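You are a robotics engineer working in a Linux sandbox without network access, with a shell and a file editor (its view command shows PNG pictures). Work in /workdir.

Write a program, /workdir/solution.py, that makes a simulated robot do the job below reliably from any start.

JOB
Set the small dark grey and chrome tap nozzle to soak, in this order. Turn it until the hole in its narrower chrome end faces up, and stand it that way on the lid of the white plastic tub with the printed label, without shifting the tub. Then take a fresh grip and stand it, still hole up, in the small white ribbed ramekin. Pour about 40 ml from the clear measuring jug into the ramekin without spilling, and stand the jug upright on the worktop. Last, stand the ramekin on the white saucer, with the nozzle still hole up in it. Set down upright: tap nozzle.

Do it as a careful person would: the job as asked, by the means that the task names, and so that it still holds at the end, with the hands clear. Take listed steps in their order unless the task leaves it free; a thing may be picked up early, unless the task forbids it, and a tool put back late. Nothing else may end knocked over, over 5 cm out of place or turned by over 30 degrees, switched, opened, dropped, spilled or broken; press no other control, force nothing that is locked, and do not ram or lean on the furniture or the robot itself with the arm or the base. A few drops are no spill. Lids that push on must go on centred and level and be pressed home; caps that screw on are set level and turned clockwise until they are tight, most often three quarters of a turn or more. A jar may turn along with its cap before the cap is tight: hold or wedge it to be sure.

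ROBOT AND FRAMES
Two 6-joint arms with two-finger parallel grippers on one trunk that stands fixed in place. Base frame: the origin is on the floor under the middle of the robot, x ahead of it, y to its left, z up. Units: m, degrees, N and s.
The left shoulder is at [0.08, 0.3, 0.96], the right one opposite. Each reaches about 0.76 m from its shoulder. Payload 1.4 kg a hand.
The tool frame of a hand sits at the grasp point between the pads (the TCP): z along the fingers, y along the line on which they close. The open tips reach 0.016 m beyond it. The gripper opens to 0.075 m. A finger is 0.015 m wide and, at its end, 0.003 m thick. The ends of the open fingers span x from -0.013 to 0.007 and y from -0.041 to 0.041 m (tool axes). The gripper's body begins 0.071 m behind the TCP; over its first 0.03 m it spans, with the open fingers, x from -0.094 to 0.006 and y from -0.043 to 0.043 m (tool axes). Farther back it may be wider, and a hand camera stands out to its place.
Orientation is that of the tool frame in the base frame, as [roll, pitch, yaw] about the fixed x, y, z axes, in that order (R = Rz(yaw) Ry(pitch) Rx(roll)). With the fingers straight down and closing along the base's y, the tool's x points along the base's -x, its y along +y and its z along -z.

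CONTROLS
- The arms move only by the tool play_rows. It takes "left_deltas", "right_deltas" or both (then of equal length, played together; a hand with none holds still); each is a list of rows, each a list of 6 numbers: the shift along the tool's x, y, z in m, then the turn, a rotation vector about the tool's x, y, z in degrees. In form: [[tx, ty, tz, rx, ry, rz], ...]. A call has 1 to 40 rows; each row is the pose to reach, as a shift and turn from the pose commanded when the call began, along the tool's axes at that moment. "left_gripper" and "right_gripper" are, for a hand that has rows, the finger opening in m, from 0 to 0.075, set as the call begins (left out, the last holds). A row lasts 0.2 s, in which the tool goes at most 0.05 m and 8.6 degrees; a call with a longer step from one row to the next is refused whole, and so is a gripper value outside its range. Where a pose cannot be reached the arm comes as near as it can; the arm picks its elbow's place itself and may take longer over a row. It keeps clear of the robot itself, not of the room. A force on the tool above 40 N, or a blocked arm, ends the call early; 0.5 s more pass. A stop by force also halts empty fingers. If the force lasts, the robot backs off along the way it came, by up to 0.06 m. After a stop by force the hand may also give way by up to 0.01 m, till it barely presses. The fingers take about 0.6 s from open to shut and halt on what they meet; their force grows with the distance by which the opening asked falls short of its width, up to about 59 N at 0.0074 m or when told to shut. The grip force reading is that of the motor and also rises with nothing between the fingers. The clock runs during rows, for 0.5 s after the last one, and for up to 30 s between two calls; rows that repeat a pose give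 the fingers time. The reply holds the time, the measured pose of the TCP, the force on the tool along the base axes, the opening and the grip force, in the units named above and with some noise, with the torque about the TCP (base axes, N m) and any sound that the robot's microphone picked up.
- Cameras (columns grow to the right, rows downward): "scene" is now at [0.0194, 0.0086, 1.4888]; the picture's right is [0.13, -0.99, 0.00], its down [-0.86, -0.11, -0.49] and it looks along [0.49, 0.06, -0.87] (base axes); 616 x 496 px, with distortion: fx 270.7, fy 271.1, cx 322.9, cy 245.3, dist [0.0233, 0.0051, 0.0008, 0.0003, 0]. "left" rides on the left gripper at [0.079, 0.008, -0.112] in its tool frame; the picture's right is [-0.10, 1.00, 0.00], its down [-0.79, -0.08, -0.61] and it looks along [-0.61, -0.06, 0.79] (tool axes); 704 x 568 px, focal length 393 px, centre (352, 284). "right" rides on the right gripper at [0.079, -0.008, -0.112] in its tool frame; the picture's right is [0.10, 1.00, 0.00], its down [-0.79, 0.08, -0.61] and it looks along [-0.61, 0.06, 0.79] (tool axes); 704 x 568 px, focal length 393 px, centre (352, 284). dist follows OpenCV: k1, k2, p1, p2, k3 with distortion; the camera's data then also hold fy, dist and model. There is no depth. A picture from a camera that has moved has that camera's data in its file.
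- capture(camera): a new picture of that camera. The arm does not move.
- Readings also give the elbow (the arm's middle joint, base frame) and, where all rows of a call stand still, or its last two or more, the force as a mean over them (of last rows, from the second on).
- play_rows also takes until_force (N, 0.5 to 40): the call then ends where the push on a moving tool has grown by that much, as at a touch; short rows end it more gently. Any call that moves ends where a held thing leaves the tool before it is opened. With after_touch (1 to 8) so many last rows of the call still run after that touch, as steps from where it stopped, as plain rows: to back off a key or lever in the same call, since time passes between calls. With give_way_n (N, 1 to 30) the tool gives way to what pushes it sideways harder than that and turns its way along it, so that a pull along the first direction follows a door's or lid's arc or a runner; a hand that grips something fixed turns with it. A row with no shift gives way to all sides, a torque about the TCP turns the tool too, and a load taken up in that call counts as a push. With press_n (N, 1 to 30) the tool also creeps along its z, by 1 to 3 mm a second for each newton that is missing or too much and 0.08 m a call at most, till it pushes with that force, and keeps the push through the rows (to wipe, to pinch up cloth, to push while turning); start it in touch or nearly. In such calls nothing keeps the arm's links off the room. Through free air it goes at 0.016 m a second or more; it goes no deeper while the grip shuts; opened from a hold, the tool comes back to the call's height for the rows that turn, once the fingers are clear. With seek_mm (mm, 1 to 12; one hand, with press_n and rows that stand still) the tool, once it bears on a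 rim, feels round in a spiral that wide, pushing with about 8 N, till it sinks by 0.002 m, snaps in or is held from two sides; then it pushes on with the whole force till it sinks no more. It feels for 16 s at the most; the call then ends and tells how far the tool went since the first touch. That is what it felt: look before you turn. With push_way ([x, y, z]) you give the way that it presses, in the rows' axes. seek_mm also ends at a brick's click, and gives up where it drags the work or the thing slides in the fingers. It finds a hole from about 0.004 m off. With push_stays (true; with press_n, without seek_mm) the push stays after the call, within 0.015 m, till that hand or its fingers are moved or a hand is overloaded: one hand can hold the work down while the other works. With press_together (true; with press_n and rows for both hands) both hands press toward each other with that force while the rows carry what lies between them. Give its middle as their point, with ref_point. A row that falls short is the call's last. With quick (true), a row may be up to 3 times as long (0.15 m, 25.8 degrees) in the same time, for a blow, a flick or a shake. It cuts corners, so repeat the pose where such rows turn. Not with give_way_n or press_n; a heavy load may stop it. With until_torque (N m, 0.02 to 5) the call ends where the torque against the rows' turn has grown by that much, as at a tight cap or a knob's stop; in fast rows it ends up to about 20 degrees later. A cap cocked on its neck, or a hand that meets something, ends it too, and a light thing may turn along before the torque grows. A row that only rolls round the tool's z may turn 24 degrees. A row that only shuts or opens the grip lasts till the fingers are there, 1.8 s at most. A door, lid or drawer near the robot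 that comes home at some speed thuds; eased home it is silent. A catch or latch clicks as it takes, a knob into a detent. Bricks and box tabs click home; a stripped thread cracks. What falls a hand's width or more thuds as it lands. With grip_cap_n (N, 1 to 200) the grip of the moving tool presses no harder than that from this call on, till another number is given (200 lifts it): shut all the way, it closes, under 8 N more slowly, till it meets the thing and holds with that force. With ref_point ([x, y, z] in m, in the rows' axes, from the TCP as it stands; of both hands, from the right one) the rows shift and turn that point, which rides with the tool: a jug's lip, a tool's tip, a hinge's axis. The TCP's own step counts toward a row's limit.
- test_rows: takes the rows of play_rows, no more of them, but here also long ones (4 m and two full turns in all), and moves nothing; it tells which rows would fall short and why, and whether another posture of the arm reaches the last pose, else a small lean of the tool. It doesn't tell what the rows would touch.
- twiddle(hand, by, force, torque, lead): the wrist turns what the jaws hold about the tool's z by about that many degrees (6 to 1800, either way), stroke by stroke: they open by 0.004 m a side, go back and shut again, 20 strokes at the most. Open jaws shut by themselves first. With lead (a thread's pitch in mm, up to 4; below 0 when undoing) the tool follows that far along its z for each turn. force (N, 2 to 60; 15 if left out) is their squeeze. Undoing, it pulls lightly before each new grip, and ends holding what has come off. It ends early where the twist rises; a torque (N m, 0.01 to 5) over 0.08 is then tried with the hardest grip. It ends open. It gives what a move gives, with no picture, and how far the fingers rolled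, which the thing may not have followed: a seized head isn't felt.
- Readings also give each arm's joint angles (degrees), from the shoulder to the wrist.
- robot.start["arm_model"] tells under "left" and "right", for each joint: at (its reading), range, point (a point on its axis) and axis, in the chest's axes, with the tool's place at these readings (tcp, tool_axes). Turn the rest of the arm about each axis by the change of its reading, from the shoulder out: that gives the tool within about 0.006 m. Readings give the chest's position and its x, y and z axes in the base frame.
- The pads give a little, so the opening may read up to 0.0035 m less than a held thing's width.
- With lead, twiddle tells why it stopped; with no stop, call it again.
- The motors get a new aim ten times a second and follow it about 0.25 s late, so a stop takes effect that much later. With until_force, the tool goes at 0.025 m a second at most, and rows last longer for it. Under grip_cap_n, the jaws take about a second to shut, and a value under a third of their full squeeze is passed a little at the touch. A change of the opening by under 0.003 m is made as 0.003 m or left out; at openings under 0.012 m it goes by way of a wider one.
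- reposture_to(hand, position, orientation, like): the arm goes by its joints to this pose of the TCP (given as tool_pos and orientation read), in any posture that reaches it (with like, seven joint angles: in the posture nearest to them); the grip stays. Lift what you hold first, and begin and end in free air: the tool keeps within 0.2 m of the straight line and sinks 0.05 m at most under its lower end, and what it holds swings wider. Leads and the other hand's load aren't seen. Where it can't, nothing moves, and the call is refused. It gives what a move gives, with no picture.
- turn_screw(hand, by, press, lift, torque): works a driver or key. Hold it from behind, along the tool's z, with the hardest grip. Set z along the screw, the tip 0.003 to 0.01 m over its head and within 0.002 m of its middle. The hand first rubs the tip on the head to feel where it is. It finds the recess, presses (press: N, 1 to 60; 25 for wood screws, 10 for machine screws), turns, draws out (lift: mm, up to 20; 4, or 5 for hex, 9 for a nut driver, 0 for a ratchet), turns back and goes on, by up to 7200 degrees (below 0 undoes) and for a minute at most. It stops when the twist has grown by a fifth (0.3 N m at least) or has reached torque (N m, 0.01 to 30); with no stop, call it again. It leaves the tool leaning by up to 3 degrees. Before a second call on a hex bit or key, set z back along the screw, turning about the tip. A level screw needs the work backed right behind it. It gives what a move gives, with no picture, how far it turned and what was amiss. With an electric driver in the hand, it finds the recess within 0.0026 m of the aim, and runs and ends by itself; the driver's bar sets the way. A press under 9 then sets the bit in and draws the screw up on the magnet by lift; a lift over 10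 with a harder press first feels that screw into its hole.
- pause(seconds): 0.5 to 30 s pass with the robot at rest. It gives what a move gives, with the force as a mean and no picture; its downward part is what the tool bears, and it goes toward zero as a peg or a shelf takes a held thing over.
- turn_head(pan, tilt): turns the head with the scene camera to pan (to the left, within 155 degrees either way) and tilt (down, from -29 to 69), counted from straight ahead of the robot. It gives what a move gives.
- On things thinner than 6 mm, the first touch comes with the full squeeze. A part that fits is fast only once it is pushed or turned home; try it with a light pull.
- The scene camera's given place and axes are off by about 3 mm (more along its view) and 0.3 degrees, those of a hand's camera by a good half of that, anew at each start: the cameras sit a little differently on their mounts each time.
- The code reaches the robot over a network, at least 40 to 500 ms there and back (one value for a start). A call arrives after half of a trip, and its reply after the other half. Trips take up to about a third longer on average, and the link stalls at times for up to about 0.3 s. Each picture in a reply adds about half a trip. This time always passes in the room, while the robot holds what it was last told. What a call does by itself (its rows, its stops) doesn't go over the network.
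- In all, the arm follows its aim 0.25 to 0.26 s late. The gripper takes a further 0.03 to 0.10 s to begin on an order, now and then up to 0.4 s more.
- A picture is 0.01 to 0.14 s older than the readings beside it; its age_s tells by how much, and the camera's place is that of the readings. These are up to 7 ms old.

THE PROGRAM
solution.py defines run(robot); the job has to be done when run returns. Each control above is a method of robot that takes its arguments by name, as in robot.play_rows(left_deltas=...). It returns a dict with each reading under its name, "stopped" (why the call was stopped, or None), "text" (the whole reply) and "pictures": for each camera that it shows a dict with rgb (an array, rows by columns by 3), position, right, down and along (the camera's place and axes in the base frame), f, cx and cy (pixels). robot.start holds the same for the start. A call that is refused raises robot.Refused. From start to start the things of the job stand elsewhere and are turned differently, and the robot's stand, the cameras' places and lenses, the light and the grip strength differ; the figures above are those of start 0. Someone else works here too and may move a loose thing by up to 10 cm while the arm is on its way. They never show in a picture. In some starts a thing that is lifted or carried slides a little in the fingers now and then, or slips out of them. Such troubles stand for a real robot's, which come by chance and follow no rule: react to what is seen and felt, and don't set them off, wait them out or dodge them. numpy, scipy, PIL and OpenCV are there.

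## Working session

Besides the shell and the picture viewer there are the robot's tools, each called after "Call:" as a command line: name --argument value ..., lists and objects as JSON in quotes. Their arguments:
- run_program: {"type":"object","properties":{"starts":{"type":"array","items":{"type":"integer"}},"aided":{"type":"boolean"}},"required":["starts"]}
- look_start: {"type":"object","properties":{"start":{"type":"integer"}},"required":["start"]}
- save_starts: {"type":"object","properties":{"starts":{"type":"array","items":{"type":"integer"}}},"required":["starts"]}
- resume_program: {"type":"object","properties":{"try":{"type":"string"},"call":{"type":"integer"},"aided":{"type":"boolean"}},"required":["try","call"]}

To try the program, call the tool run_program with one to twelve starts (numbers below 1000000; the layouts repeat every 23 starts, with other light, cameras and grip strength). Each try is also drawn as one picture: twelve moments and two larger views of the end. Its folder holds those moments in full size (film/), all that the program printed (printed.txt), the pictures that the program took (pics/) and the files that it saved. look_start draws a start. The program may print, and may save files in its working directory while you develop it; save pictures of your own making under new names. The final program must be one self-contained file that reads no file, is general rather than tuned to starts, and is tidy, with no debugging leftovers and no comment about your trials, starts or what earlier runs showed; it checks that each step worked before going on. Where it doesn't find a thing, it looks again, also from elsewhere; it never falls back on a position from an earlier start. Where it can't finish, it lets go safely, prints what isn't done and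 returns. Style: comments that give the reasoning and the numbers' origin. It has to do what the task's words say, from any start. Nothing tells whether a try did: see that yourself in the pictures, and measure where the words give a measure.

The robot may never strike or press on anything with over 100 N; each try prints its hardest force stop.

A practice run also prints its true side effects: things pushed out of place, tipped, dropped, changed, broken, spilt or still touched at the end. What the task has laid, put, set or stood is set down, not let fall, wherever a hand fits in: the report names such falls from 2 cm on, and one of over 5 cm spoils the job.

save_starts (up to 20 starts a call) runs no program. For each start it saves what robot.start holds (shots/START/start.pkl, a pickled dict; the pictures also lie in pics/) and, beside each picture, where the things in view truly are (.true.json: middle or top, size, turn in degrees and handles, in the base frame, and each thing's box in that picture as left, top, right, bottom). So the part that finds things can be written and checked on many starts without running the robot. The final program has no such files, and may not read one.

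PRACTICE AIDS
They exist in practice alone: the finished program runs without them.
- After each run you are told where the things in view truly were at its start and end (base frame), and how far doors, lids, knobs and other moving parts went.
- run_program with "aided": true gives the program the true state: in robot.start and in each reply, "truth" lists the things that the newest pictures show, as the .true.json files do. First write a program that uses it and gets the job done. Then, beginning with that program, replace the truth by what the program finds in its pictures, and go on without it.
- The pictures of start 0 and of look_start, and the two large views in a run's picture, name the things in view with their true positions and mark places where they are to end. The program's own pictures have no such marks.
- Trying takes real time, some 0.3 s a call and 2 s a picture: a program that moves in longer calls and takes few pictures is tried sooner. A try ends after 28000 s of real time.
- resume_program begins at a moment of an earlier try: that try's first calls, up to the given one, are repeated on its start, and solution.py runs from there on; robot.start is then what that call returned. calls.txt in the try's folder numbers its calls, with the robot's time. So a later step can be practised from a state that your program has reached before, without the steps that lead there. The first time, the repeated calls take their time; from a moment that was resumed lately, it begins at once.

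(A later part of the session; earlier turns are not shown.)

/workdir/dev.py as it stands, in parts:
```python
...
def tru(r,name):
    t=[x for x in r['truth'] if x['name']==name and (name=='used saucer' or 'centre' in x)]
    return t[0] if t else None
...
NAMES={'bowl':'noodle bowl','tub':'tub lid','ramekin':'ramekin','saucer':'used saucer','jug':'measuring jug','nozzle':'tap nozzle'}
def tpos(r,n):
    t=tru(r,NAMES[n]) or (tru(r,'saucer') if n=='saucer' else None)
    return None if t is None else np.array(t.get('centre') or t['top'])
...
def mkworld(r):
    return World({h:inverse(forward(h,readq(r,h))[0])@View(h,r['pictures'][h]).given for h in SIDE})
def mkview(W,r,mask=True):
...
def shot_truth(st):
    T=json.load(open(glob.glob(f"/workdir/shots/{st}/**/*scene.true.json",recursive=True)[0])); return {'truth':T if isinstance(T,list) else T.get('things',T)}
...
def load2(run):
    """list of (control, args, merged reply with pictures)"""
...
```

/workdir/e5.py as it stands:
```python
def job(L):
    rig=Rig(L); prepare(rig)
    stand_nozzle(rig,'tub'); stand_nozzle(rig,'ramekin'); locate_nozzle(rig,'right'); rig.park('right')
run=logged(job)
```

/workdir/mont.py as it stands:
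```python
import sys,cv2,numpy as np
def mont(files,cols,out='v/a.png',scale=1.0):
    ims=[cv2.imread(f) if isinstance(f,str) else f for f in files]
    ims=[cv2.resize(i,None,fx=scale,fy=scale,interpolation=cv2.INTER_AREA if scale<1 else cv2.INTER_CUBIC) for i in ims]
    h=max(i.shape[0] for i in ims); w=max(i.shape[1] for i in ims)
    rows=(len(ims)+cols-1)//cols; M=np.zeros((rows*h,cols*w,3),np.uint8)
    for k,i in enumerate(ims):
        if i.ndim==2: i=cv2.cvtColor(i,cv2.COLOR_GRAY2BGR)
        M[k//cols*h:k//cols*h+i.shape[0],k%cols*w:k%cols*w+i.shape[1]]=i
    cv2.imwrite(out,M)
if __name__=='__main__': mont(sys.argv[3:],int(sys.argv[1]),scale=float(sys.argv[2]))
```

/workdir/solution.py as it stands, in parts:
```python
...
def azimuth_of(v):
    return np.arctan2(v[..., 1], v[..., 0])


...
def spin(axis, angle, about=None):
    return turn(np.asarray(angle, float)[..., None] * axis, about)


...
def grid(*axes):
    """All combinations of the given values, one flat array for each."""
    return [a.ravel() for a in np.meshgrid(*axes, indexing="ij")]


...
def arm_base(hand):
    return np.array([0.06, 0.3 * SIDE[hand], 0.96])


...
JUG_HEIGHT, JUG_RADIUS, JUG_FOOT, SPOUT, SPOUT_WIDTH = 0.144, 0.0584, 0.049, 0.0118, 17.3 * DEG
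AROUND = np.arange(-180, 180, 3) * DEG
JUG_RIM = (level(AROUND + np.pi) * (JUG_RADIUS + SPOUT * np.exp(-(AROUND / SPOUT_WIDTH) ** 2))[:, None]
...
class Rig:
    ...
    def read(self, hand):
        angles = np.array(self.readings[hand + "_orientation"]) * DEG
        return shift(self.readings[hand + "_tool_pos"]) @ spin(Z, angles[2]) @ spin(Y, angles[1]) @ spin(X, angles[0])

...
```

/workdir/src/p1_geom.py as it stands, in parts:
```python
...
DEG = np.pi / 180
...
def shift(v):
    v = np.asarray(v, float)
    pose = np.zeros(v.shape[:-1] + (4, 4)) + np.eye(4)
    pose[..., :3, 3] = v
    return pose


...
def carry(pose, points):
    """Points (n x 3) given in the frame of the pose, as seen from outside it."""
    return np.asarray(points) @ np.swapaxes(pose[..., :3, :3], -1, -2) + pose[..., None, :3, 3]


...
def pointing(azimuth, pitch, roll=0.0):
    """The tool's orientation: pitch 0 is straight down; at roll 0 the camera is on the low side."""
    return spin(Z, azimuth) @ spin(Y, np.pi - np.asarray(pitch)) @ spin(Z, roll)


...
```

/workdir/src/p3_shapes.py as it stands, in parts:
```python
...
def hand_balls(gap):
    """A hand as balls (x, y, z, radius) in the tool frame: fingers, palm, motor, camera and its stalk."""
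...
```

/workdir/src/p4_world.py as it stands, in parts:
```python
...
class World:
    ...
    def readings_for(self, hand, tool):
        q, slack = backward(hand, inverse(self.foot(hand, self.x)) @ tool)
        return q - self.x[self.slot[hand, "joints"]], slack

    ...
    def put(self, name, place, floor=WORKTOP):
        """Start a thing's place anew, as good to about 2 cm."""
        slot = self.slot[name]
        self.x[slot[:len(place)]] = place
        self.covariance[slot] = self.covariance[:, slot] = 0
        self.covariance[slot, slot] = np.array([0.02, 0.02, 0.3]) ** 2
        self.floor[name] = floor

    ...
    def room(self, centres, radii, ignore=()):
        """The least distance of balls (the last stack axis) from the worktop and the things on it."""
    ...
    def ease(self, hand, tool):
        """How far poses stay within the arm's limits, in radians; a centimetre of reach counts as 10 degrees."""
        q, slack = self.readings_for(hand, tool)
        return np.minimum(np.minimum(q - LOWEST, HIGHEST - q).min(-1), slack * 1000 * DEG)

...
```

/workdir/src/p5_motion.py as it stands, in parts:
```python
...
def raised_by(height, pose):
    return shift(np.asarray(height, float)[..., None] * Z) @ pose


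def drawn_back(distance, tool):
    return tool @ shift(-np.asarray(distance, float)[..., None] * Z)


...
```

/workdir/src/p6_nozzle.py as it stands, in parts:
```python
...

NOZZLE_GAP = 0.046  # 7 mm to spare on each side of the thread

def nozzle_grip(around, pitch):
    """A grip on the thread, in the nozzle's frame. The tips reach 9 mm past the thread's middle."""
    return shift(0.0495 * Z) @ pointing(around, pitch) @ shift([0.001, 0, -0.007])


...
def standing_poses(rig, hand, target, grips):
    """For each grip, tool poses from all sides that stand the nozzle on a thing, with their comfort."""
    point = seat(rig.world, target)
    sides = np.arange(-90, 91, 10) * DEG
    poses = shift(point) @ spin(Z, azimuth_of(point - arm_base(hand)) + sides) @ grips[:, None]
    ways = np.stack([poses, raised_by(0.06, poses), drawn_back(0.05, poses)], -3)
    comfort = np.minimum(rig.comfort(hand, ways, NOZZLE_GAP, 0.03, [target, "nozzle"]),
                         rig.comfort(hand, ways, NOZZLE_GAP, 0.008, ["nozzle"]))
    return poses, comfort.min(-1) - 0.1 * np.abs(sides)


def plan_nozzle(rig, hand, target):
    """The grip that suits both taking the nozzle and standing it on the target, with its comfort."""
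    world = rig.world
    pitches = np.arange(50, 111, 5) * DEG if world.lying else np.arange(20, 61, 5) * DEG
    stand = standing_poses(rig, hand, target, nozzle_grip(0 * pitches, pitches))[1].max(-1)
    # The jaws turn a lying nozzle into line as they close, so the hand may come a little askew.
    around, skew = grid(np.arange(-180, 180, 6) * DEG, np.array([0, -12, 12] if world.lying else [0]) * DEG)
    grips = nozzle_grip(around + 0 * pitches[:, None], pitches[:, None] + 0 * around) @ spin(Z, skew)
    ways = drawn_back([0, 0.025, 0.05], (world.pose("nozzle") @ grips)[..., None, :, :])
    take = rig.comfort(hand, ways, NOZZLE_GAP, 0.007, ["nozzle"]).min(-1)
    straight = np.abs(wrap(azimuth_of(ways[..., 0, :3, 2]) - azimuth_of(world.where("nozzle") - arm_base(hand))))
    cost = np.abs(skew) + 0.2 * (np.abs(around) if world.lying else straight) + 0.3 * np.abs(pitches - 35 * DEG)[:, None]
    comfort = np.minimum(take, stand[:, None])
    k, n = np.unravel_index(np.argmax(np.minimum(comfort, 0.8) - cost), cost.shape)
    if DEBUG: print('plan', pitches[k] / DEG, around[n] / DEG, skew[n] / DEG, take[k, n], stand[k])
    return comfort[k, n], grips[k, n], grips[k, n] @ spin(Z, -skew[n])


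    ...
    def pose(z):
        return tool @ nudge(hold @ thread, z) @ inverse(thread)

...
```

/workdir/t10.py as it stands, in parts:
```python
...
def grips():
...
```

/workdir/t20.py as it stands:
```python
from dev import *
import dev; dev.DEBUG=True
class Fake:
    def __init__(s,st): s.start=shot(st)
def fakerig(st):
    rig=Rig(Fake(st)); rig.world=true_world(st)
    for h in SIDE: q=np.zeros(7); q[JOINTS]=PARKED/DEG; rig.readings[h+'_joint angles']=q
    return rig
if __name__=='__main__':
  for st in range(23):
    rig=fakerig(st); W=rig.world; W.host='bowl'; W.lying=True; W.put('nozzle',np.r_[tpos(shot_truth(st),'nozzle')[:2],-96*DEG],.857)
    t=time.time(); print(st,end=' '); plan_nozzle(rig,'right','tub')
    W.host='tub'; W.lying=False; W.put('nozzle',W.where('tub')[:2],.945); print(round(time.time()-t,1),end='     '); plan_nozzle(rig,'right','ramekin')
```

```bash
cd /workdir && sed -i 's/shift(\[0.001, 0, -0.007\])/shift([0.006, 0, -0.007])/' src/p6_nozzle.py && cat > t21.py <<'EOF'
from t20 import *
for st in (0,1,12,17,21,16,7):
    rig=fakerig(st); W=rig.world; W.host='bowl'; W.lying=True; W.put('nozzle',np.r_[tpos(shot_truth(st),'nozzle')[:2],-96*DEG],.857); h='right'
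    print(st)
    for p in (85,90,95,100):
        ar=np.arange(-12,31,6)*DEG; G=nozzle_grip(ar,p*DEG+0*ar); w=drawn_back([0,.025,.05],(W.pose('nozzle')@G)[:,None])
        e=W.ease(h,w).min(-1)/DEG; r=rig.room(h,W.readings_for(h,w)[0],NOZZLE_GAP,None,['nozzle']).min(-1)*1e3
        poses,c=standing_poses(rig,h,'tub',nozzle_grip(np.zeros(1),np.array([p*DEG]))); k=c.argmax(); P=poses[0,k]
        print('  ',p,e.round(),r.round(1),'stand',c.max().round(2),k*10-90,(W.readings_for(h,P)[0]/DEG).round(),round(W.ease(h,P)/DEG),rig.room(h,W.readings_for(h,P)[0],NOZZLE_GAP,None,['tub','nozzle']).round(3))
EOF
python3 t21.py
```

```text
0
   85 [-55. -28. -12.  12.  26.  31.  31.  30.] [-12.   -8.   -7.2  -8.5  -8.5 -13.4 -14.  -22.4] stand 1.0 0 [ 27.   5. 141. -51.  90.   0.] 34 0.041
   90 [-55. -29. -12.  12.  26.  29.  29.  28.] [-13.5  -5.   -2.8  -3.6  -5.7 -10.  -16.5 -18.2] stand 0.98 0 [ 27.   9. 143. -62.  90.  -0.] 26 0.029
   95 [-56. -29. -12.  12.  25.  27.  27.  26.] [-14.9   1.4   1.    1.4   1.   -5.7 -14.  -18. ] stand 0.49 0 [ 27.  13. 146. -74.  90.  -0.] 14 0.019
   100 [-57. -30. -13.  11.  25.  25.  24.  24.] [-15.6   1.   -1.    1.4   2.   -2.  -10.8 -20. ] stand -0.32 0 [ 27.  18. 147. -85.  90.   0.] 3 0.009
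1
   85 [-55. -28. -12.  12.  26.  31.  31.  30.] [-12.   -8.   -7.2  -8.5  -8.5 -13.4 -14.  -22.4] stand 1.0 0 [ 21.  13. 131. -49.  90.  -0.] 39 0.041
   90 [-55. -29. -12.  12.  26.  29.  29.  28.] [-13.5  -5.   -2.8  -3.6  -5.7 -10.  -16.5 -18.2] stand 0.98 0 [ 21.  16. 134. -60.  90.   0.] 28 0.029
   95 [-56. -29. -12.  12.  25.  27.  27.  26.] [-14.9   1.4   1.    1.4   1.   -5.7 -14.  -18. ] stand 0.49 0 [ 21.  20. 136. -70.  90.  -0.] 18 0.019
   100 [-57. -30. -13.  11.  25.  25.  24.  24.] [-15.6   1.   -1.    1.4   2.   -2.  -10.8 -20. ] stand -0.04 0 [ 21.  24. 137. -81.  90.   0.] 7 0.009
12
   85 [-55. -28. -12.  12.  26.  31.  31.  30.] [-12.   -8.   -7.2  -8.5  -8.5 -13.4 -14.  -22.4] stand 1.0 0 [ 29.  10. 135. -50.  90.   0.] 38 0.041
   90 [-55. -29. -12.  12.  26.  29.  29.  28.] [-13.5  -5.   -2.8  -3.6  -5.7 -10.  -16.5 -18.2] stand 0.98 0 [ 29.  13. 138. -61.  90.   0.] 27 0.029
   95 [-56. -29. -12.  12.  25.  27.  27.  26.] [-14.9   1.4   1.    1.4   1.   -5.7 -14.  -18. ] stand 0.49 0 [ 29.  17. 139. -72.  90.  -0.] 16 0.019
   100 [-57. -30. -13.  11.  25.  25.  24.  24.] [-15.6   1.   -1.    1.4   2.   -2.  -10.8 -20. ] stand -0.15 0 [ 29.  22. 141. -83.  90.   0.] 5 0.009
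17
   85 [-55. -28. -12.  12.  26.  31.  31.  30.] [-12.   -8.   -7.2  -8.5  -8.5 -13.4 -14.  -22.4] stand 1.0 0 [ 20.  11. 134. -50.  90.   0.] 38 0.041
   90 [-55. -29. -12.  12.  26.  29.  29.  28.] [-13.5  -5.   -2.8  -3.6  -5.7 -10.  -16.5 -18.2] stand 0.98 0 [ 20.  14. 137. -61.  90.  -0.] 27 0.03
   95 [-56. -29. -12.  12.  25.  27.  27.  26.] [-14.9   1.4   1.    1.4   1.   -5.7 -14.  -18. ] stand 0.49 0 [ 20.  18. 139. -71.  90.  -0.] 17 0.019
   100 [-57. -30. -13.  11.  25.  25.  24.  24.] [-15.6   1.   -1.    1.4   2.   -2.  -10.8 -20. ] stand -0.13 0 [ 20.  22. 140. -82.  90.  -0.] 6 0.009
21
   85 [-39. -19.  -2.  12.  24.  35.  45.  44.] [-11.   -9.2  -7.2  -8.5  -8.5 -13.4 -14.  -22.4] stand 0.83 -30 [ 45. -18. 159. -43. 143.   7.] 16 0.041
   90 [-35. -18.   1.  15.  26.  37.  43.  42.] [ -6.   -5.   -2.8  -3.6  -5.7 -10.  -16.5 -18.2] stand 0.45 -40 [ 49.  -5. 158. -63. 158.  -0.] 17 0.029
   95 [-31. -18.   3.  17.  28.  39.  41.  40.] [ -2.2  -1.4   1.    1.4   1.   -5.7 -14.  -18. ] stand -0.25 -20 [ 40. -10. 171. -77. 129.  -4.] 4 0.019
   100 [-28. -17.   5.  18.  30.  39.  39.  38.] [ -1.4  -2.2  -1.    1.4   2.   -2.  -10.8 -20. ] stand -0.78 -10 [ 31.  -3. 176. -93. 110.  -4.] -5 0.009
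16
   85 [-43. -16.   2.  18.  19.  19.  18.  18.] [-13.   -9.2  -7.2  -8.5  -8.5 -13.4 -14.  -22.4] stand 1.0 0 [ 34.   7. 139. -51.  90.   0.] 36 0.041
   90 [-48. -21.  -2.  15.  18.  17.  16.  16.] [-10.   -5.   -2.8  -3.6  -5.7 -10.  -16.5 -18.2] stand 0.98 0 [ 34.  10. 142. -62.  90.  -0.] 26 0.029
   95 [-53. -27.  -8.  12.  16.  15.  14.  13.] [-13.5  -1.    1.    1.4   1.   -5.7 -14.  -18. ] stand 0.49 0 [ 34.  14. 144. -73.  90.  -0.] 15 0.019
   100 [-58. -32. -13.   9.  13.  12.  11.  10.] [-18.4  -1.4  -1.    1.4   2.   -2.  -10.8 -20. ] stand -0.28 0 [ 34.  19. 145. -84.  90.  -0.] 4 0.009
7
   85 [-82. -57. -30.  -8.  15.  29.  41.  42.] [-25.  -15.8  -7.6  -8.5  -8.5 -13.4 -14.  -22.4] stand 1.0 0 [ 16.  -2. 148. -51.  90.   0.] 27 0.041
   90 [-79. -53. -26.  -2.  18.  32.  41.  40.] [-26.  -14.8  -1.4  -3.6  -5.7 -10.  -16.5 -18.2] stand 0.97 -10 [ 22.   3. 150. -63. 106.  -0.] 25 0.029
   95 [-76. -49. -22.   3.  20.  33.  39.  38.] [-28.  -12.7   1.4   1.4   1.   -5.7 -14.  -18. ] stand 0.49 0 [ 16.   7. 153. -76.  90.  -0.] 12 0.019
   100 [-73. -46. -18.   6.  22.  35.  37.  36.] [-28.  -10.6   1.    1.4   2.   -2.  -10.8 -20. ] stand -0.52 0 [ 16.  14. 154. -88.  90.  -0.] 0 0.009
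```

```bash
cd /workdir && cat > t21.py <<'EOF'
from t20 import *
for st in (0,21,7,16):
    rig=fakerig(st); W=rig.world; W.host='bowl'; W.lying=True; W.put('nozzle',np.r_[tpos(shot_truth(st),'nozzle')[:2],-96*DEG],.857); h='right'
    print(st)
    for H,x0,gap,dep,ps in ((.009,-.003,.052,.008,(55,60,65,70,75,80)),(.0495,.006,.044,.010,(90,95))):
      for p in ps:
        g=lambda ar,p:shift(H*Z)@pointing(ar,p+0*ar)@shift([x0,0,-dep])
        ar=np.arange(0,25,6)*DEG; G=g(ar,p*DEG); w=drawn_back([0,.025,.05],(W.pose('nozzle')@G)[:,None])
        e=W.ease(h,w).min(-1)/DEG; r=rig.room(h,W.readings_for(h,w)[0],gap,None,['nozzle']).min(-1)*1e3
        B=hand_balls(gap); rr=W.room(carry(w[2,0],B[:,:3])[:,None],B[:,3:],['nozzle']); 
        poses,c=standing_poses(rig,h,'tub',g(np.zeros(1),p*DEG)); k=c.argmax(); P=poses[0,k]
        print('  ',H,p,e.round(),r.round(1),B[rr.argmin(),:3],'stand',c.max().round(2),k*10-90,round(W.ease(h,P)/DEG),rig.room(h,W.readings_for(h,P)[0],gap,None,['nozzle']).round(3))
EOF
python3 t21.py
```

```text
0
   0.009 55 [-10.   9.  22.  34.  38.] [-27.3 -28.  -26.  -24.  -23.8] [-0.044 -0.042 -0.087] stand 0.13 0 60 0.001
   0.009 60 [-7. 11. 24. 36. 36.] [-23.8 -24.2 -28.6 -26.  -24. ] [-0.044 -0.042 -0.087] stand 0.25 0 54 0.002
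   0.009 65 [-6. 13. 26. 34. 34.] [-20.  -20.  -22.4 -28.1 -26. ] [-0.044 -0.042 -0.087] stand 0.25 0 49 0.002
   0.009 70 [-5. 13. 26. 33. 32.] [-25. -25. -25. -24. -28.] [-0.074  0.    -0.087] stand 0.38 0 44 0.003
   0.009 75 [-5. 14. 27. 31. 30.] [-16.  -19.  -16.  -18.2 -23.2] [-0.074 -0.042 -0.087] stand 0.38 0 39 0.003
   0.009 80 [-6. 13. 27. 29. 28.] [ -7.  -12.  -17.8 -17.  -16.9] [-0.074 -0.042 -0.087] stand 0.5 0 35 0.004
   0.0495 90 [-12.  11.  25.  29.  29.] [ -1.4  -2.2  -4.5  -7.2 -13.8] [-0.0648 -0.022  -0.056 ] stand 0.98 0 26 0.029
   0.0495 95 [-13.  11.  25.  27.  27.] [  3.6   4.2   2.8  -2.8 -11. ] [-0.0594 -0.022  -0.048 ] stand 0.48 0 14 0.019
21
   0.009 55 [-22.  -6.   6.  17.  26.] [-27.3 -28.  -26.  -24.  -23.8] [-0.044 -0.042 -0.087] stand 0.13 0 33 0.001
   0.009 60 [-21.  -0.  11.  22.  32.] [-23.8 -24.2 -28.6 -26.  -24. ] [-0.044 -0.042 -0.087] stand 0.25 0 28 0.002
   0.009 65 [-12.   4.  15.  26.  36.] [-20.  -20.  -22.4 -28.1 -26. ] [-0.044 -0.042 -0.087] stand 0.25 0 23 0.002
   0.009 70 [-7.  7. 19. 30. 40.] [-25. -25. -25. -24. -28.] [-0.074  0.    -0.087] stand 0.38 0 17 0.003
   0.009 75 [-4. 10. 22. 32. 43.] [-16.  -19.  -16.  -18.2 -23.2] [-0.074 -0.042 -0.087] stand 0.38 0 12 0.003
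   0.009 80 [-1. 13. 24. 35. 43.] [ -7.  -12.  -17.8 -17.  -16.9] [-0.074 -0.042 -0.087] stand 0.47 -20 11 0.004
   0.0495 90 [-0. 14. 26. 37. 43.] [ -1.4  -2.2  -4.5  -7.2 -13.8] [-0.0648 -0.022  -0.056 ] stand 0.41 -30 11 0.03
   0.0495 95 [ 3. 16. 28. 38. 41.] [  3.6   4.2   2.8  -2.8 -11. ] [-0.0594 -0.022  -0.048 ] stand -0.27 -20 4 0.019
7
   0.009 55 [-47. -27. -11.   9.  22.] [-26.8 -27.  -26.  -24.  -23.8] [-0.044 -0.042 -0.087] stand 0.13 0 53 0.001
   0.009 60 [-42. -20.  -3.  15.  28.] [-26.  -24.2 -28.6 -26.  -24. ] [-0.044 -0.042 -0.087] stand 0.25 0 47 0.002
   0.009 65 [-38. -14.   5.  20.  32.] [-25.  -20.  -22.4 -28.1 -26. ] [-0.044 -0.042 -0.087] stand 0.25 0 41 0.002
   0.009 70 [-33. -11.  10.  24.  36.] [-24.6 -25.  -25.  -24.  -28. ] [-0.074  0.    -0.087] stand 0.38 0 36 0.003
   0.009 75 [-30. -10.  13.  27.  39.] [-19.  -19.  -16.  -18.2 -23.2] [-0.074 -0.042 -0.087] stand 0.38 0 32 0.003
   0.009 80 [-26.  -5.  16.  29.  41.] [ -9.  -12.  -17.8 -17.  -16.9] [-0.074 -0.042 -0.087] stand 0.5 0 28 0.004
   0.0495 90 [-27.  -3.  18.  31.  41.] [ -1.   -2.2  -4.5  -7.2 -13.8] [-0.0648 -0.022  -0.056 ] stand 0.95 -20 25 0.029
   0.0495 95 [-23.   2.  20.  33.  39.] [  5.    4.2   2.8  -2.8 -11. ] [-0.0594 -0.022  -0.048 ] stand 0.48 0 12 0.019
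16
   0.009 55 [16. 24. 23. 23. 22.] [-27.3 -28.  -26.  -24.  -23.8] [-0.044 -0.042 -0.087] stand 0.13 0 62 0.001
   0.009 60 [15. 23. 22. 21. 21.] [-23.8 -24.2 -28.6 -26.  -24. ] [-0.044 -0.042 -0.087] stand 0.25 0 56 0.002
   0.009 65 [13. 22. 21. 20. 20.] [-20.  -20.  -22.4 -28.1 -26. ] [-0.044 -0.042 -0.087] stand 0.25 0 50 0.002
   0.009 70 [11. 20. 20. 19. 19.] [-25. -25. -25. -24. -28.] [-0.074  0.    -0.087] stand 0.38 0 45 0.003
   0.009 75 [ 8. 19. 18. 18. 17.] [-16.  -19.  -16.  -18.2 -23.2] [-0.074 -0.042 -0.087] stand 0.38 0 41 0.003
   0.009 80 [ 4. 18. 17. 16. 16.] [ -7.  -12.  -17.8 -17.  -16.9] [-0.074 -0.042 -0.087] stand 0.5 0 37 0.004
   0.0495 90 [-3. 15. 18. 17. 16.] [ -1.4  -2.2  -4.5  -7.2 -13.8] [-0.0648 -0.022  -0.056 ] stand 0.98 0 26 0.03
   0.0495 95 [-13.  12.  15.  15.  14.] [  3.6   4.2   2.8  -2.8 -11. ] [-0.0594 -0.022  -0.048 ] stand 0.48 0 15 0.019
```

```bash
cd /workdir && python3 - <<'EOF'
p='/workdir/src/p6_nozzle.py'; s=open(p).read()
s=s.replace('NOZZLE_GAP = 0.046  # 7 mm','NOZZLE_GAP = 0.044  # 6 mm').replace('The tips reach 9 mm','The tips reach 7 mm').replace('[0.006, 0, -0.007]','[0.006, 0, -0.009]')
a=s.index('    sides = np.arange(-90, 91'); b=s.index('def plan_nozzle')
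s=s[:a]+'''    # Near the robot the wrist can't quite level the hand. The nozzle may then lean a little as it
    # is let go: it only topples from about 35 degrees.
    sides, leans = grid(np.arange(-90, 91, 10) * DEG, np.array([0, 3, 6, 9]) * DEG)
    feet = raised_by(0.018 * np.sin(leans), shift(point) @ spin(Z, azimuth_of(point - arm_base(hand)) + sides))
    poses = feet @ spin(Y, leans) @ grips[:, None]
    ways = np.stack([poses, raised_by(0.07, poses), raised_by(-0.01, poses), drawn_back(0.04, poses)], -3)
    comfort = np.minimum(rig.comfort(hand, ways, NOZZLE_GAP, 0.015, [target, "nozzle"]).min(-1),
                         rig.comfort(hand, poses, NOZZLE_GAP, 0.008, ["nozzle"]))
    return poses, comfort - 0.1 * np.abs(sides) - 2 * leans


'''+s[b:]
s=s.replace('np.arange(50, 111, 5) * DEG if','np.arange(47, 100, 4) * DEG if').replace('NOZZLE_GAP, 0.007, ["nozzle"]','NOZZLE_GAP, 0.004, ["nozzle"]').replace('np.arange(-180, 180, 6)','np.arange(-180, 180, 3)')
open(p,'w').write(s)
EOF
python3 t20.py; cat src/p*.py harness.py e5.py > solution.py
```

```text
0 plan 95.0 9.0 0.0 1.0 0.8952802448803402
1.3     plan 35.0 123.0 0.0 1.0 1.0
1 plan 95.0 9.0 0.0 1.0 0.8952802448803402
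0.8     plan 35.0 117.0 0.0 1.0 1.0
2 plan 95.0 9.0 0.0 1.0 0.8952802448803402
0.5     plan 35.0 123.0 0.0 1.0 1.0
3 plan 95.0 9.0 0.0 1.0 0.8952802448803402
0.3     plan 40.0 132.0 0.0 1.0 1.0
4 plan 95.0 9.0 0.0 1.0 0.8952802448803402
0.4     plan 50.0 126.0 0.0 1.0 0.7998197113254029
5 plan 95.0 9.0 0.0 1.0 0.8952802448803402
0.4     plan 55.0 132.0 0.0 1.0 0.9301868299202268
6 plan 95.0 9.0 0.0 1.0 0.8603736598404536
0.5     plan 35.0 119.99999999999999 0.0 1.0 1.0
7 plan 95.0 9.0 0.0 0.8142872201344729 0.8778269523603969
0.4     plan 35.0 111.0 0.0 1.0 1.0
8 plan 95.0 6.0 0.0 0.9013878297992051 0.8429203673205103
0.4     plan 35.0 119.99999999999999 0.0 1.0 0.9825467074800567
9 plan 95.0 6.0 0.0 0.9013878297992051 0.8952802448803402
0.5     plan 35.0 119.99999999999999 0.0 1.0 1.0
10 plan 95.0 9.0 0.0 1.0 0.8778269523603969
0.8     plan 35.0 132.0 0.0 1.0 0.9476401224401702
11 plan 95.0 9.0 0.0 1.0 0.8952802448803402
0.3     plan 35.0 126.0 0.0 1.0 1.0
12 plan 95.0 9.0 0.0 1.0 0.8952802448803402
0.5     plan 35.0 126.0 0.0 1.0 1.0
13 plan 95.0 9.0 0.0 1.0 0.8952802448803402
0.5     plan 45.0 119.99999999999999 0.0 1.0 1.0
14 plan 95.0 9.0 0.0 1.0 0.8952802448803402
0.8     plan 35.0 123.0 0.0 1.0 0.9825467074800567
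15 plan 95.0 9.0 0.0 1.0 0.8952802448803402
0.4     plan 35.0 123.0 0.0 1.0 1.0
16 plan 95.0 9.0 0.0 1.0 0.8952802448803402
0.4     plan 45.0 129.0 0.0 1.0 0.9650934149601134
17 plan 95.0 9.0 0.0 1.0 0.8952802448803402
0.4     plan 35.0 117.0 0.0 1.0 1.0
18 plan 95.0 6.0 0.0 0.9013878297992051 0.8603736598404536
0.4     plan 40.0 123.0 0.0 1.0 1.0
19 plan 95.0 9.0 0.0 1.0 0.8952802448803402
0.5     plan 35.0 119.99999999999999 0.0 1.0 0.7769967556156888
20 plan 95.0 9.0 0.0 1.0 0.85401990409958
0.4     plan 35.0 111.0 0.0 1.0 1.0
21 plan 95.0 3.0 0.0 0.6621063627281963 0.49822148579056125
0.3     plan 35.0 117.0 0.0 1.0 1.0
22 plan 95.0 9.0 0.0 1.0 0.8429203673205103
0.4     plan 40.0 123.0 0.0 1.0 0.9825467074800567
```

Call:
run_program --starts '[0,21]' --aided true

```text
start 0: the program ran to its end; ended at 64 s after 26 calls; force stops 0; side effects: none; picture: runs/008_start0/film.png
truly, at the start (base frame, m): tap nozzle middle [0.555, -0.302, 0.876], turned 159.0 degrees; tub lid middle [0.483, -0.085, 0.936], turned 131.0 degrees; ramekin top [0.42, 0.084, 0.858], turned -98.0 degrees; measuring jug middle [0.507, 0.323, 0.922], turned -115.0 degrees; ramekin middle [0.42, 0.084, 0.873], turned -98.0 degrees; right worktop top [0.72, -0.15, 0.85], turned -90.0 degrees; used saucer top [0.662, -0.02, 0.856], turned -91.0 degrees; noodle bowl middle [0.55, -0.3, 0.892], turned -90.0 degrees; scouring paste tub middle [0.483, -0.085, 0.896], turned 131.0 degrees; top drawer middle [0.674, 0.25, 0.734], slid to 0.0 (shut 0.0, open 0.575); teaspoon middle [0.685, 0.205, 0.857], turned -68.0 degrees; tumbler middle [0.715, 0.325, 0.896], turned -90.0 degrees; mug middle [0.695, 0.42, 0.897], turned 145.0 degrees; left food cupboard door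 middle [0.429, -0.251, 0.486], turned to 0.0 degrees (shut 0.0, open 108.0)
truly, at the end (base frame, m): tap nozzle middle [0.56, -0.3, 0.887], turned -156.0 degrees; tub lid middle [0.483, -0.085, 0.936], turned 131.0 degrees; ramekin top [0.42, 0.084, 0.858], turned -98.0 degrees; measuring jug middle [0.507, 0.323, 0.922], turned -115.0 degrees; ramekin middle [0.42, 0.084, 0.873], turned -98.0 degrees; right worktop top [0.72, -0.15, 0.85], turned -90.0 degrees; used saucer top [0.662, -0.02, 0.856], turned -91.0 degrees; noodle bowl middle [0.55, -0.3, 0.892], turned -90.0 degrees; scouring paste tub middle [0.483, -0.085, 0.896], turned 131.0 degrees; kettle switch middle [0.793, -0.377, 0.888], turned to 0.0 degrees (shut 0.0, open 14.0); saucer middle [0.662, -0.02, 0.86], turned -91.0 degrees; kettle middle [0.89, -0.353, 0.964], turned -90.0 degrees; kettle lid middle [0.891, -0.325, 1.065], turned to -0.0 degrees (shut 0.0, open 82.0); kettle base middle [0.89, -0.322, 0.861], turned -90.0 degrees; rice bowl middle [0.52, -0.71, 0.884], turned -90.0 degrees; electric pot heat dial middle [0.793, -0.68, 0.902], turned to 210.0 degrees (shut 210.0, open 0.0)
truly, parts that move: top drawer slides from 0 (shut) to 575 (open) mm: 0 at the start, 0 to 0 on the way, 0 at the end; left food cupboard door turns from 0 (shut) to 108 (open) degrees: 0 at the start, 0 to 0 on the way, 0 at the end; kettle switch turns from 0 (shut) to 14 (open) degrees: 0 at the start, 0 to 0 on the way, 0 at the end; kettle lid turns from 0 (shut) to 82 (open) degrees: -0 at the start, -0 to -0 on the way, -0 at the end; electric pot heat dial turns from 210 (shut) to 0 (open) degrees: 210 at the start, 210 to 210 on the way, 210 at the end
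14 nozzle bowl [(0.32142857142857145, array([ 0.5391, -0.2878, -0.0019]), False), (0.84375, array([ 0.5528, -0.2977, -1.6705]), True)]
14 plan 95.0 9.0 0.0 0.9013878297992051 0.8952802448803402
16   reach ['bowl', 'nozzle'] [0.6402 0.2117 0.    ]
20   reach ['nozzle'] [0.6631 0.2811 0.    ]
23 gap 0.0319 nozzle:[0.554, -0.306, 0.882] y138 t103
25   hold [-2.1854 -0.02   -2.4063] [-0.2886  8.2486 -2.1039] {'nozzle': (97, 93)}
Traceback (most recent call last):
  File "solution.py", line 1346, in run
    try: job(L)
         ~~~^^^
  File "solution.py", line 1352, in job
    stand_nozzle(rig,'tub'); stand_nozzle(rig,'ramekin'); locate_nozzle(rig,'right'); rig.park('right')
    ~~~~~~~~~~~~^^^^^^^^^^^
  File "solution.py", line 1308, in stand_nozzle
    rig.travel(hand, raised_by(0.07, standing()), CALM)
    ~~~~~~~~~~^^^^^^^^^^^^^^^^^^^^^^^^^^^^^^^^^^^^^^^^^
  File "solution.py", line 1020, in travel
    self.swing(hand, self.world.readings_for(hand, goal)[0], pace, gap)
    ~~~~~~~~~~^^^^^^^^^^^^^^^^^^^^^^^^^^^^^^^^^^^^^^^^^^^^^^^^^^^^^^^^^
  File "solution.py", line 1017, in swing
    self.go(hand, ways(self.q(hand)), pace, gap)
    ~~~~~~~^^^^^^^^^^^^^^^^^^^^^^^^^^^^^^^^^^^^^
  File "solution.py", line 1000, in go
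    self.play(hand, best[1], pace, gap)
    ~~~~~~~~~^^^^^^^^^^^^^^^^^^^^^^^^^^
  File "solution.py", line 927, in play
    self.command(hand, way + self.sag(hand, way) + FRICTION * self.heading[hand] + self.rest[hand], pace, gap)
    ~~~~~~~~~~~~^^^^^^^^^^^^^^^^^^^^^^^^^^^^^^^^^^^^^^^^^^^^^^^^^^^^^^^^^^^^^^^^^^^^^^^^^^^^^^^^^^^^^^^^^^^^^^
  File "solution.py", line 919, in command
    raise Trouble(f"the {hand} arm was stopped: {stopped}")
<run_path>.Trouble: the right arm was stopped: stopped in row 8 (right hand): the held thing left the tool; the commanded pose is now the measured one

start 21: the program ran to its end; ended at 143 s after 69 calls; force stops 0; side effects: none; picture: runs/008_start21/film.png
truly, at the start (base frame, m): tap nozzle middle [0.505, -0.402, 0.876], turned 159.0 degrees; tub lid middle [0.378, -0.178, 0.936], turned -47.0 degrees; ramekin top [0.413, -0.032, 0.858], turned -126.0 degrees; measuring jug middle [0.452, 0.139, 0.922], turned 85.0 degrees; ramekin middle [0.413, -0.032, 0.873], turned -126.0 degrees; right worktop top [0.67, -0.25, 0.85], turned -90.0 degrees; used saucer top [0.609, -0.099, 0.856], turned -98.0 degrees; mug middle [0.645, 0.32, 0.897], turned 145.0 degrees; tumbler middle [0.665, 0.225, 0.896], turned -90.0 degrees; rice bowl middle [0.47, -0.81, 0.884], turned -90.0 degrees; noodle bowl middle [0.5, -0.4, 0.892], turned -90.0 degrees; top drawer middle [0.624, 0.15, 0.734], slid to 0.0 (shut 0.0, open 0.575); teaspoon middle [0.635, 0.105, 0.857], turned -68.0 degrees; sponge middle [0.76, 0.435, 0.866]; second drawer middle [0.624, 0.15, 0.6], slid to 0.0 (shut 0.0, open 0.575); scouring paste tub middle [0.378, -0.178, 0.896], turned -47.0 degrees
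truly, at the end (base frame, m): tap nozzle middle [0.42, -0.026, 0.887], turned 38.0 degrees; tub lid middle [0.378, -0.178, 0.936], turned -47.0 degrees; ramekin top [0.413, -0.032, 0.858], turned -126.0 degrees; measuring jug middle [0.452, 0.139, 0.922], turned 85.0 degrees; ramekin middle [0.413, -0.032, 0.873], turned -126.0 degrees; right worktop top [0.67, -0.25, 0.85], turned -90.0 degrees; used saucer top [0.609, -0.099, 0.856], turned -98.0 degrees
truly, parts that move: top drawer slides from 0 (shut) to 575 (open) mm: 0 at the start, 0 to 0 on the way, 0 at the end; second drawer slides from 0 (shut) to 575 (open) mm: 0 at the start, 0 to 0 on the way, 0 at the end; right food cupboard door turns from 0 (shut) to 108 (open) degrees: 0 at the start, 0 to 0 on the way, 0 at the end; kettle switch turns from 0 (shut) to 14 (open) degrees: 0 at the start, 0 to 0 on the way, 0 at the end; kettle lid turns from 0 (shut) to 82 (open) degrees: -0 at the start, -0 to -0 on the way, -0 at the end; electric pot heat dial turns from 210 (shut) to 0 (open) degrees: 210 at the start, 210 to 210 on the way, 210 at the end; left food cupboard door turns from 0 (shut) to 108 (open) degrees: 0 at the start, 0 to 0 on the way, 0 at the end
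14 nozzle bowl [(0.32894736842105265, array([ 0.508 , -0.3922, -0.002 ]), False), (0.8125, array([ 0.5049, -0.4027, -1.6589]), True)]
14 plan 95.0 6.0 0.0 0.9491874415245205 0.6240996623405681
16   reach ['bowl', 'nozzle'] [ 1.3165 -0.136   0.    ]
18   reach ['bowl', 'nozzle'] [ 1.5932 -0.1428  0.    ]
24 gap 0.032 nozzle:[0.502, -0.406, 0.882] y129 t105
26   hold [-3.6223  0.7664  2.4207] [-0.0835 19.4162 -0.3256] {'nozzle': (91, 59)}
29   hold [-0.6869 -0.7718 -8.2908] [ 0.2977 -9.1712  0.9433] {'nozzle': (91, 88)}
29 over [] nozzle:[0.38, -0.174, 1.045] y23 t2 [ 0.3825 -0.1763  1.0448]
35   lag 0.006 0.0019
36   lag 0.002 0.0024
37   lag -0.002 0.0018
38   lag -0.006 0.0051
39   lag -0.01 0.0084
41 stood [ 0.0019 -0.0002  0.0012] nozzle:[0.384, -0.176, 0.974] y-24 t0 lid:[0.378, -0.178, 0.936] y-47 t0 ramekin:[0.413, -0.032, 0.873] y-126 t0
41 left nozzle:[0.384, -0.176, 0.974] y-24 t0
45 nozzle tub [(0.921875, array([ 0.3827, -0.2041, -0.004 ]), False), (0.5882352941176471, array([ 0.3915, -0.2011,  0.3251]), True)]
45 plan 35.0 14.999999999999998 0.0 1.0 1.0
47   reach ['bowl', 'saucer', 'tub', 'ramekin', 'nozzle'] [-0.0104 -0.1025  0.    ]
50   reach ['bowl', 'saucer', 'ramekin', 'nozzle'] [-0.0164 -0.1022  0.    ]
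52 gap 0.0306 nozzle:[0.381, -0.202, 0.974] y17 t0
54   hold [-2.0985  0.2307  3.1757] [ 0.2543  4.0216 -0.1078] {'nozzle': (68, 62)}
56   hold [ 1.2142 -0.3128  0.7338] [-0.8104  1.058   0.7593] {'nozzle': (67, 58)}
56 over ['saucer', 'ramekin'] nozzle:[0.411, -0.036, 0.958] y38 t2 [ 0.414  -0.0365  0.957 ]
59   lag 0.006 0.0005
60   lag 0.002 0.0012
61   lag -0.002 0.0024
62   lag -0.006 0.006
63   lag -0.01 0.0101
65 stood [0.0055 0.0055 0.0001] nozzle:[0.42, -0.026, 0.887] y38 t0 lid:[0.378, -0.178, 0.936] y-47 t0 ramekin:[0.413, -0.032, 0.873] y-126 t0
66 left nozzle:[0.42, -0.026, 0.887] y38 t0
68 nozzle ramekin [(0.7051282051282052, array([ 0.4222, -0.0274, -0.0121]), False), (0.5945945945945946, array([ 0.4303, -0.0212,  0.684 ]), True)]
```

```bash
cd /workdir && cat > tl.py <<'EOF'
from dev import *
run=sys.argv[1]; a,b=int(sys.argv[2]),int(sys.argv[3]); names=sys.argv[4:] or ['nozzle']
L,_=load2(run)
for i,(n,kw,r) in enumerate(L):
    if not a<=i<=b: continue
    h='left' if 'left_deltas' in kw else 'right'
    s=' '.join(f"{t['centre']} y{t['yaw']:.0f} t{t['tilt']}" for m in names for t in [tru(r,NAMES[m])] if t) if 'truth' in r else ''
    print(i,n[:4],kw.get('camera') or h[0]+str(len(kw.get(h+'_deltas',[]))),round(r['time'],1),r[h+'_tool_pos'],r[h+'_orientation'],r[h+'_finger_gap'],r[h+'_force'],s)
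EOF
cat > tp.py <<'EOF'
from dev import *
# tp.py run cols scale idx...   (hand pictures turned upright)
L,_=load2(sys.argv[1]); ims=[]
for i in map(int,sys.argv[4:]):
    c,p=list(L[i][2]['pictures'].items())[0]; im=(255*(cv2.imread(p['file'])/255.)**.75).astype(np.uint8)
    im=im if c=='scene' else im[::-1,::-1].copy(); cv2.putText(im,str(i),(8,28),0,1,(0,255,0),2); ims.append(im)
mont(ims,int(sys.argv[2]),scale=float(sys.argv[3]))
EOF
python3 tl.py 008_start0 14 27; python3 tl.py 008_start21 38 47; python3 tp.py 008_start0 3 0.75 14 16 20 25
```

```text
14 capt right 35.4 [0.5299, -0.2935, 0.9924] [-178.9, 19.9, 179.2] 0.075 [2.8, -0.1, 2.1] [0.555, -0.302, 0.876] y159 t95
15 play r21 42.7 [0.5454, -0.3191, 0.937] [170.8, 1.1, 82.4] 0.044 [-0.7, 0.5, 0.5] [0.555, -0.302, 0.876] y159 t95
16 capt right 42.7 [0.5454, -0.3191, 0.937] [170.8, 1.1, 82.4] 0.044 [-0.7, 0.5, 0.5] [0.555, -0.302, 0.876] y159 t95
17 play r13 46.9 [0.5493, -0.317, 0.8999] [171.7, 0.3, 83.0] 0.044 [-3.1, -0.8, 2.3] [0.555, -0.302, 0.876] y159 t95
18 play r3 48.3 [0.5478, -0.3174, 0.9012] [172.3, 0.4, 83.0] 0.044 [-6.3, 1.4, -0.5] [0.555, -0.302, 0.876] y159 t95
19 play r1 49.4 [0.5508, -0.3174, 0.9011] [171.6, 0.7, 83.1] 0.044 [-5.2, 1.3, -0.6] [0.555, -0.302, 0.876] y159 t95
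20 capt right 49.4 [0.5508, -0.3174, 0.9011] [171.6, 0.7, 83.1] 0.044 [-5.2, 1.3, -0.6] [0.555, -0.302, 0.876] y159 t95
21 play r10 52.8 [0.5538, -0.3151, 0.8941] [170.7, 0.6, 83.5] 0.044 [2.0, -1.7, 5.6] [0.554, -0.303, 0.878] y149 t98
22 play r5 54.6 [0.5549, -0.3153, 0.8829] [170.9, 0.5, 83.0] 0.0439 [-5.3, 0.1, 3.6] [0.553, -0.307, 0.882] y130 t105
23 play r2 56.5 [0.5538, -0.3151, 0.8819] [171.3, 0.5, 83.0] 0.0319 [1.7, -1.4, 6.4] [0.554, -0.306, 0.882] y138 t103
24 play r13 59.9 [0.547, -0.3082, 0.8983] [173.4, -0.6, 83.4] 0.0319 [-6.8, 0.9, -3.2] [0.547, -0.297, 0.898] y139 t105
25 capt right 59.9 [0.547, -0.3082, 0.8983] [173.4, -0.6, 83.4] 0.0319 [-6.8, 0.9, -3.2] [0.547, -0.297, 0.898] y139 t105
26 play r40 63.8 [0.5507, -0.3064, 0.9609] [165.9, -1.1, 83.7] 0.0 [-0.3, -0.7, -0.4] [0.56, -0.3, 0.887] y-156 t0
38 play r3 81.5 [0.392, -0.1783, 0.9774] [-29.3, 83.9, -29.2] 0.032 [-0.4, -0.2, 2.3] [0.386, -0.177, 0.976] y-21 t5
39 play r3 82.7 [0.3927, -0.1782, 0.9771] [-21.7, 83.5, -21.6] 0.032 [-1.1, 0.3, 3.4] [0.387, -0.177, 0.975] y-21 t4
40 play r3 83.8 [0.3926, -0.1782, 0.9771] [-20.2, 83.4, -20.1] 0.032 [0.3, 1.6, -2.3] [0.387, -0.177, 0.975] y-21 t4
41 play r2 85.0 [0.3925, -0.1781, 0.9771] [-20.1, 83.4, -20.1] 0.0479 [0.0, 0.4, -1.0] [0.384, -0.176, 0.974] y-24 t0
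42 play r36 92.8 [0.3709, -0.0592, 0.9866] [-177.9, 23.3, -140.6] 0.0748 [-1.6, -1.2, 0.6] [0.384, -0.176, 0.974] y-24 t0
43 capt right 92.8 [0.3709, -0.0592, 0.9866] [-177.9, 23.3, -140.6] 0.0748 [-1.6, -1.2, 0.6] [0.384, -0.176, 0.974] y-24 t0
44 play r8 95.5 [0.3355, -0.1879, 1.0221] [-179.0, 18.4, -157.7] 0.0748 [1.2, 1.7, 2.1] [0.381, -0.203, 0.974] y18 t0
45 capt right 95.5 [0.3355, -0.1879, 1.0221] [-179.0, 18.4, -157.7] 0.0748 [1.2, 1.7, 2.1] [0.381, -0.203, 0.974] y18 t0
46 play r5 99.0 [0.3459, -0.2179, 1.0358] [-177.6, 33.2, -162.5] 0.0439 [3.0, 0.5, 3.1] [0.381, -0.203, 0.974] y18 t0
47 capt right 99.0 [0.3459, -0.2179, 1.0358] [-177.6, 33.2, -162.5] 0.0439 [3.0, 0.5, 3.1] [0.381, -0.203, 0.974] y18 t0
```

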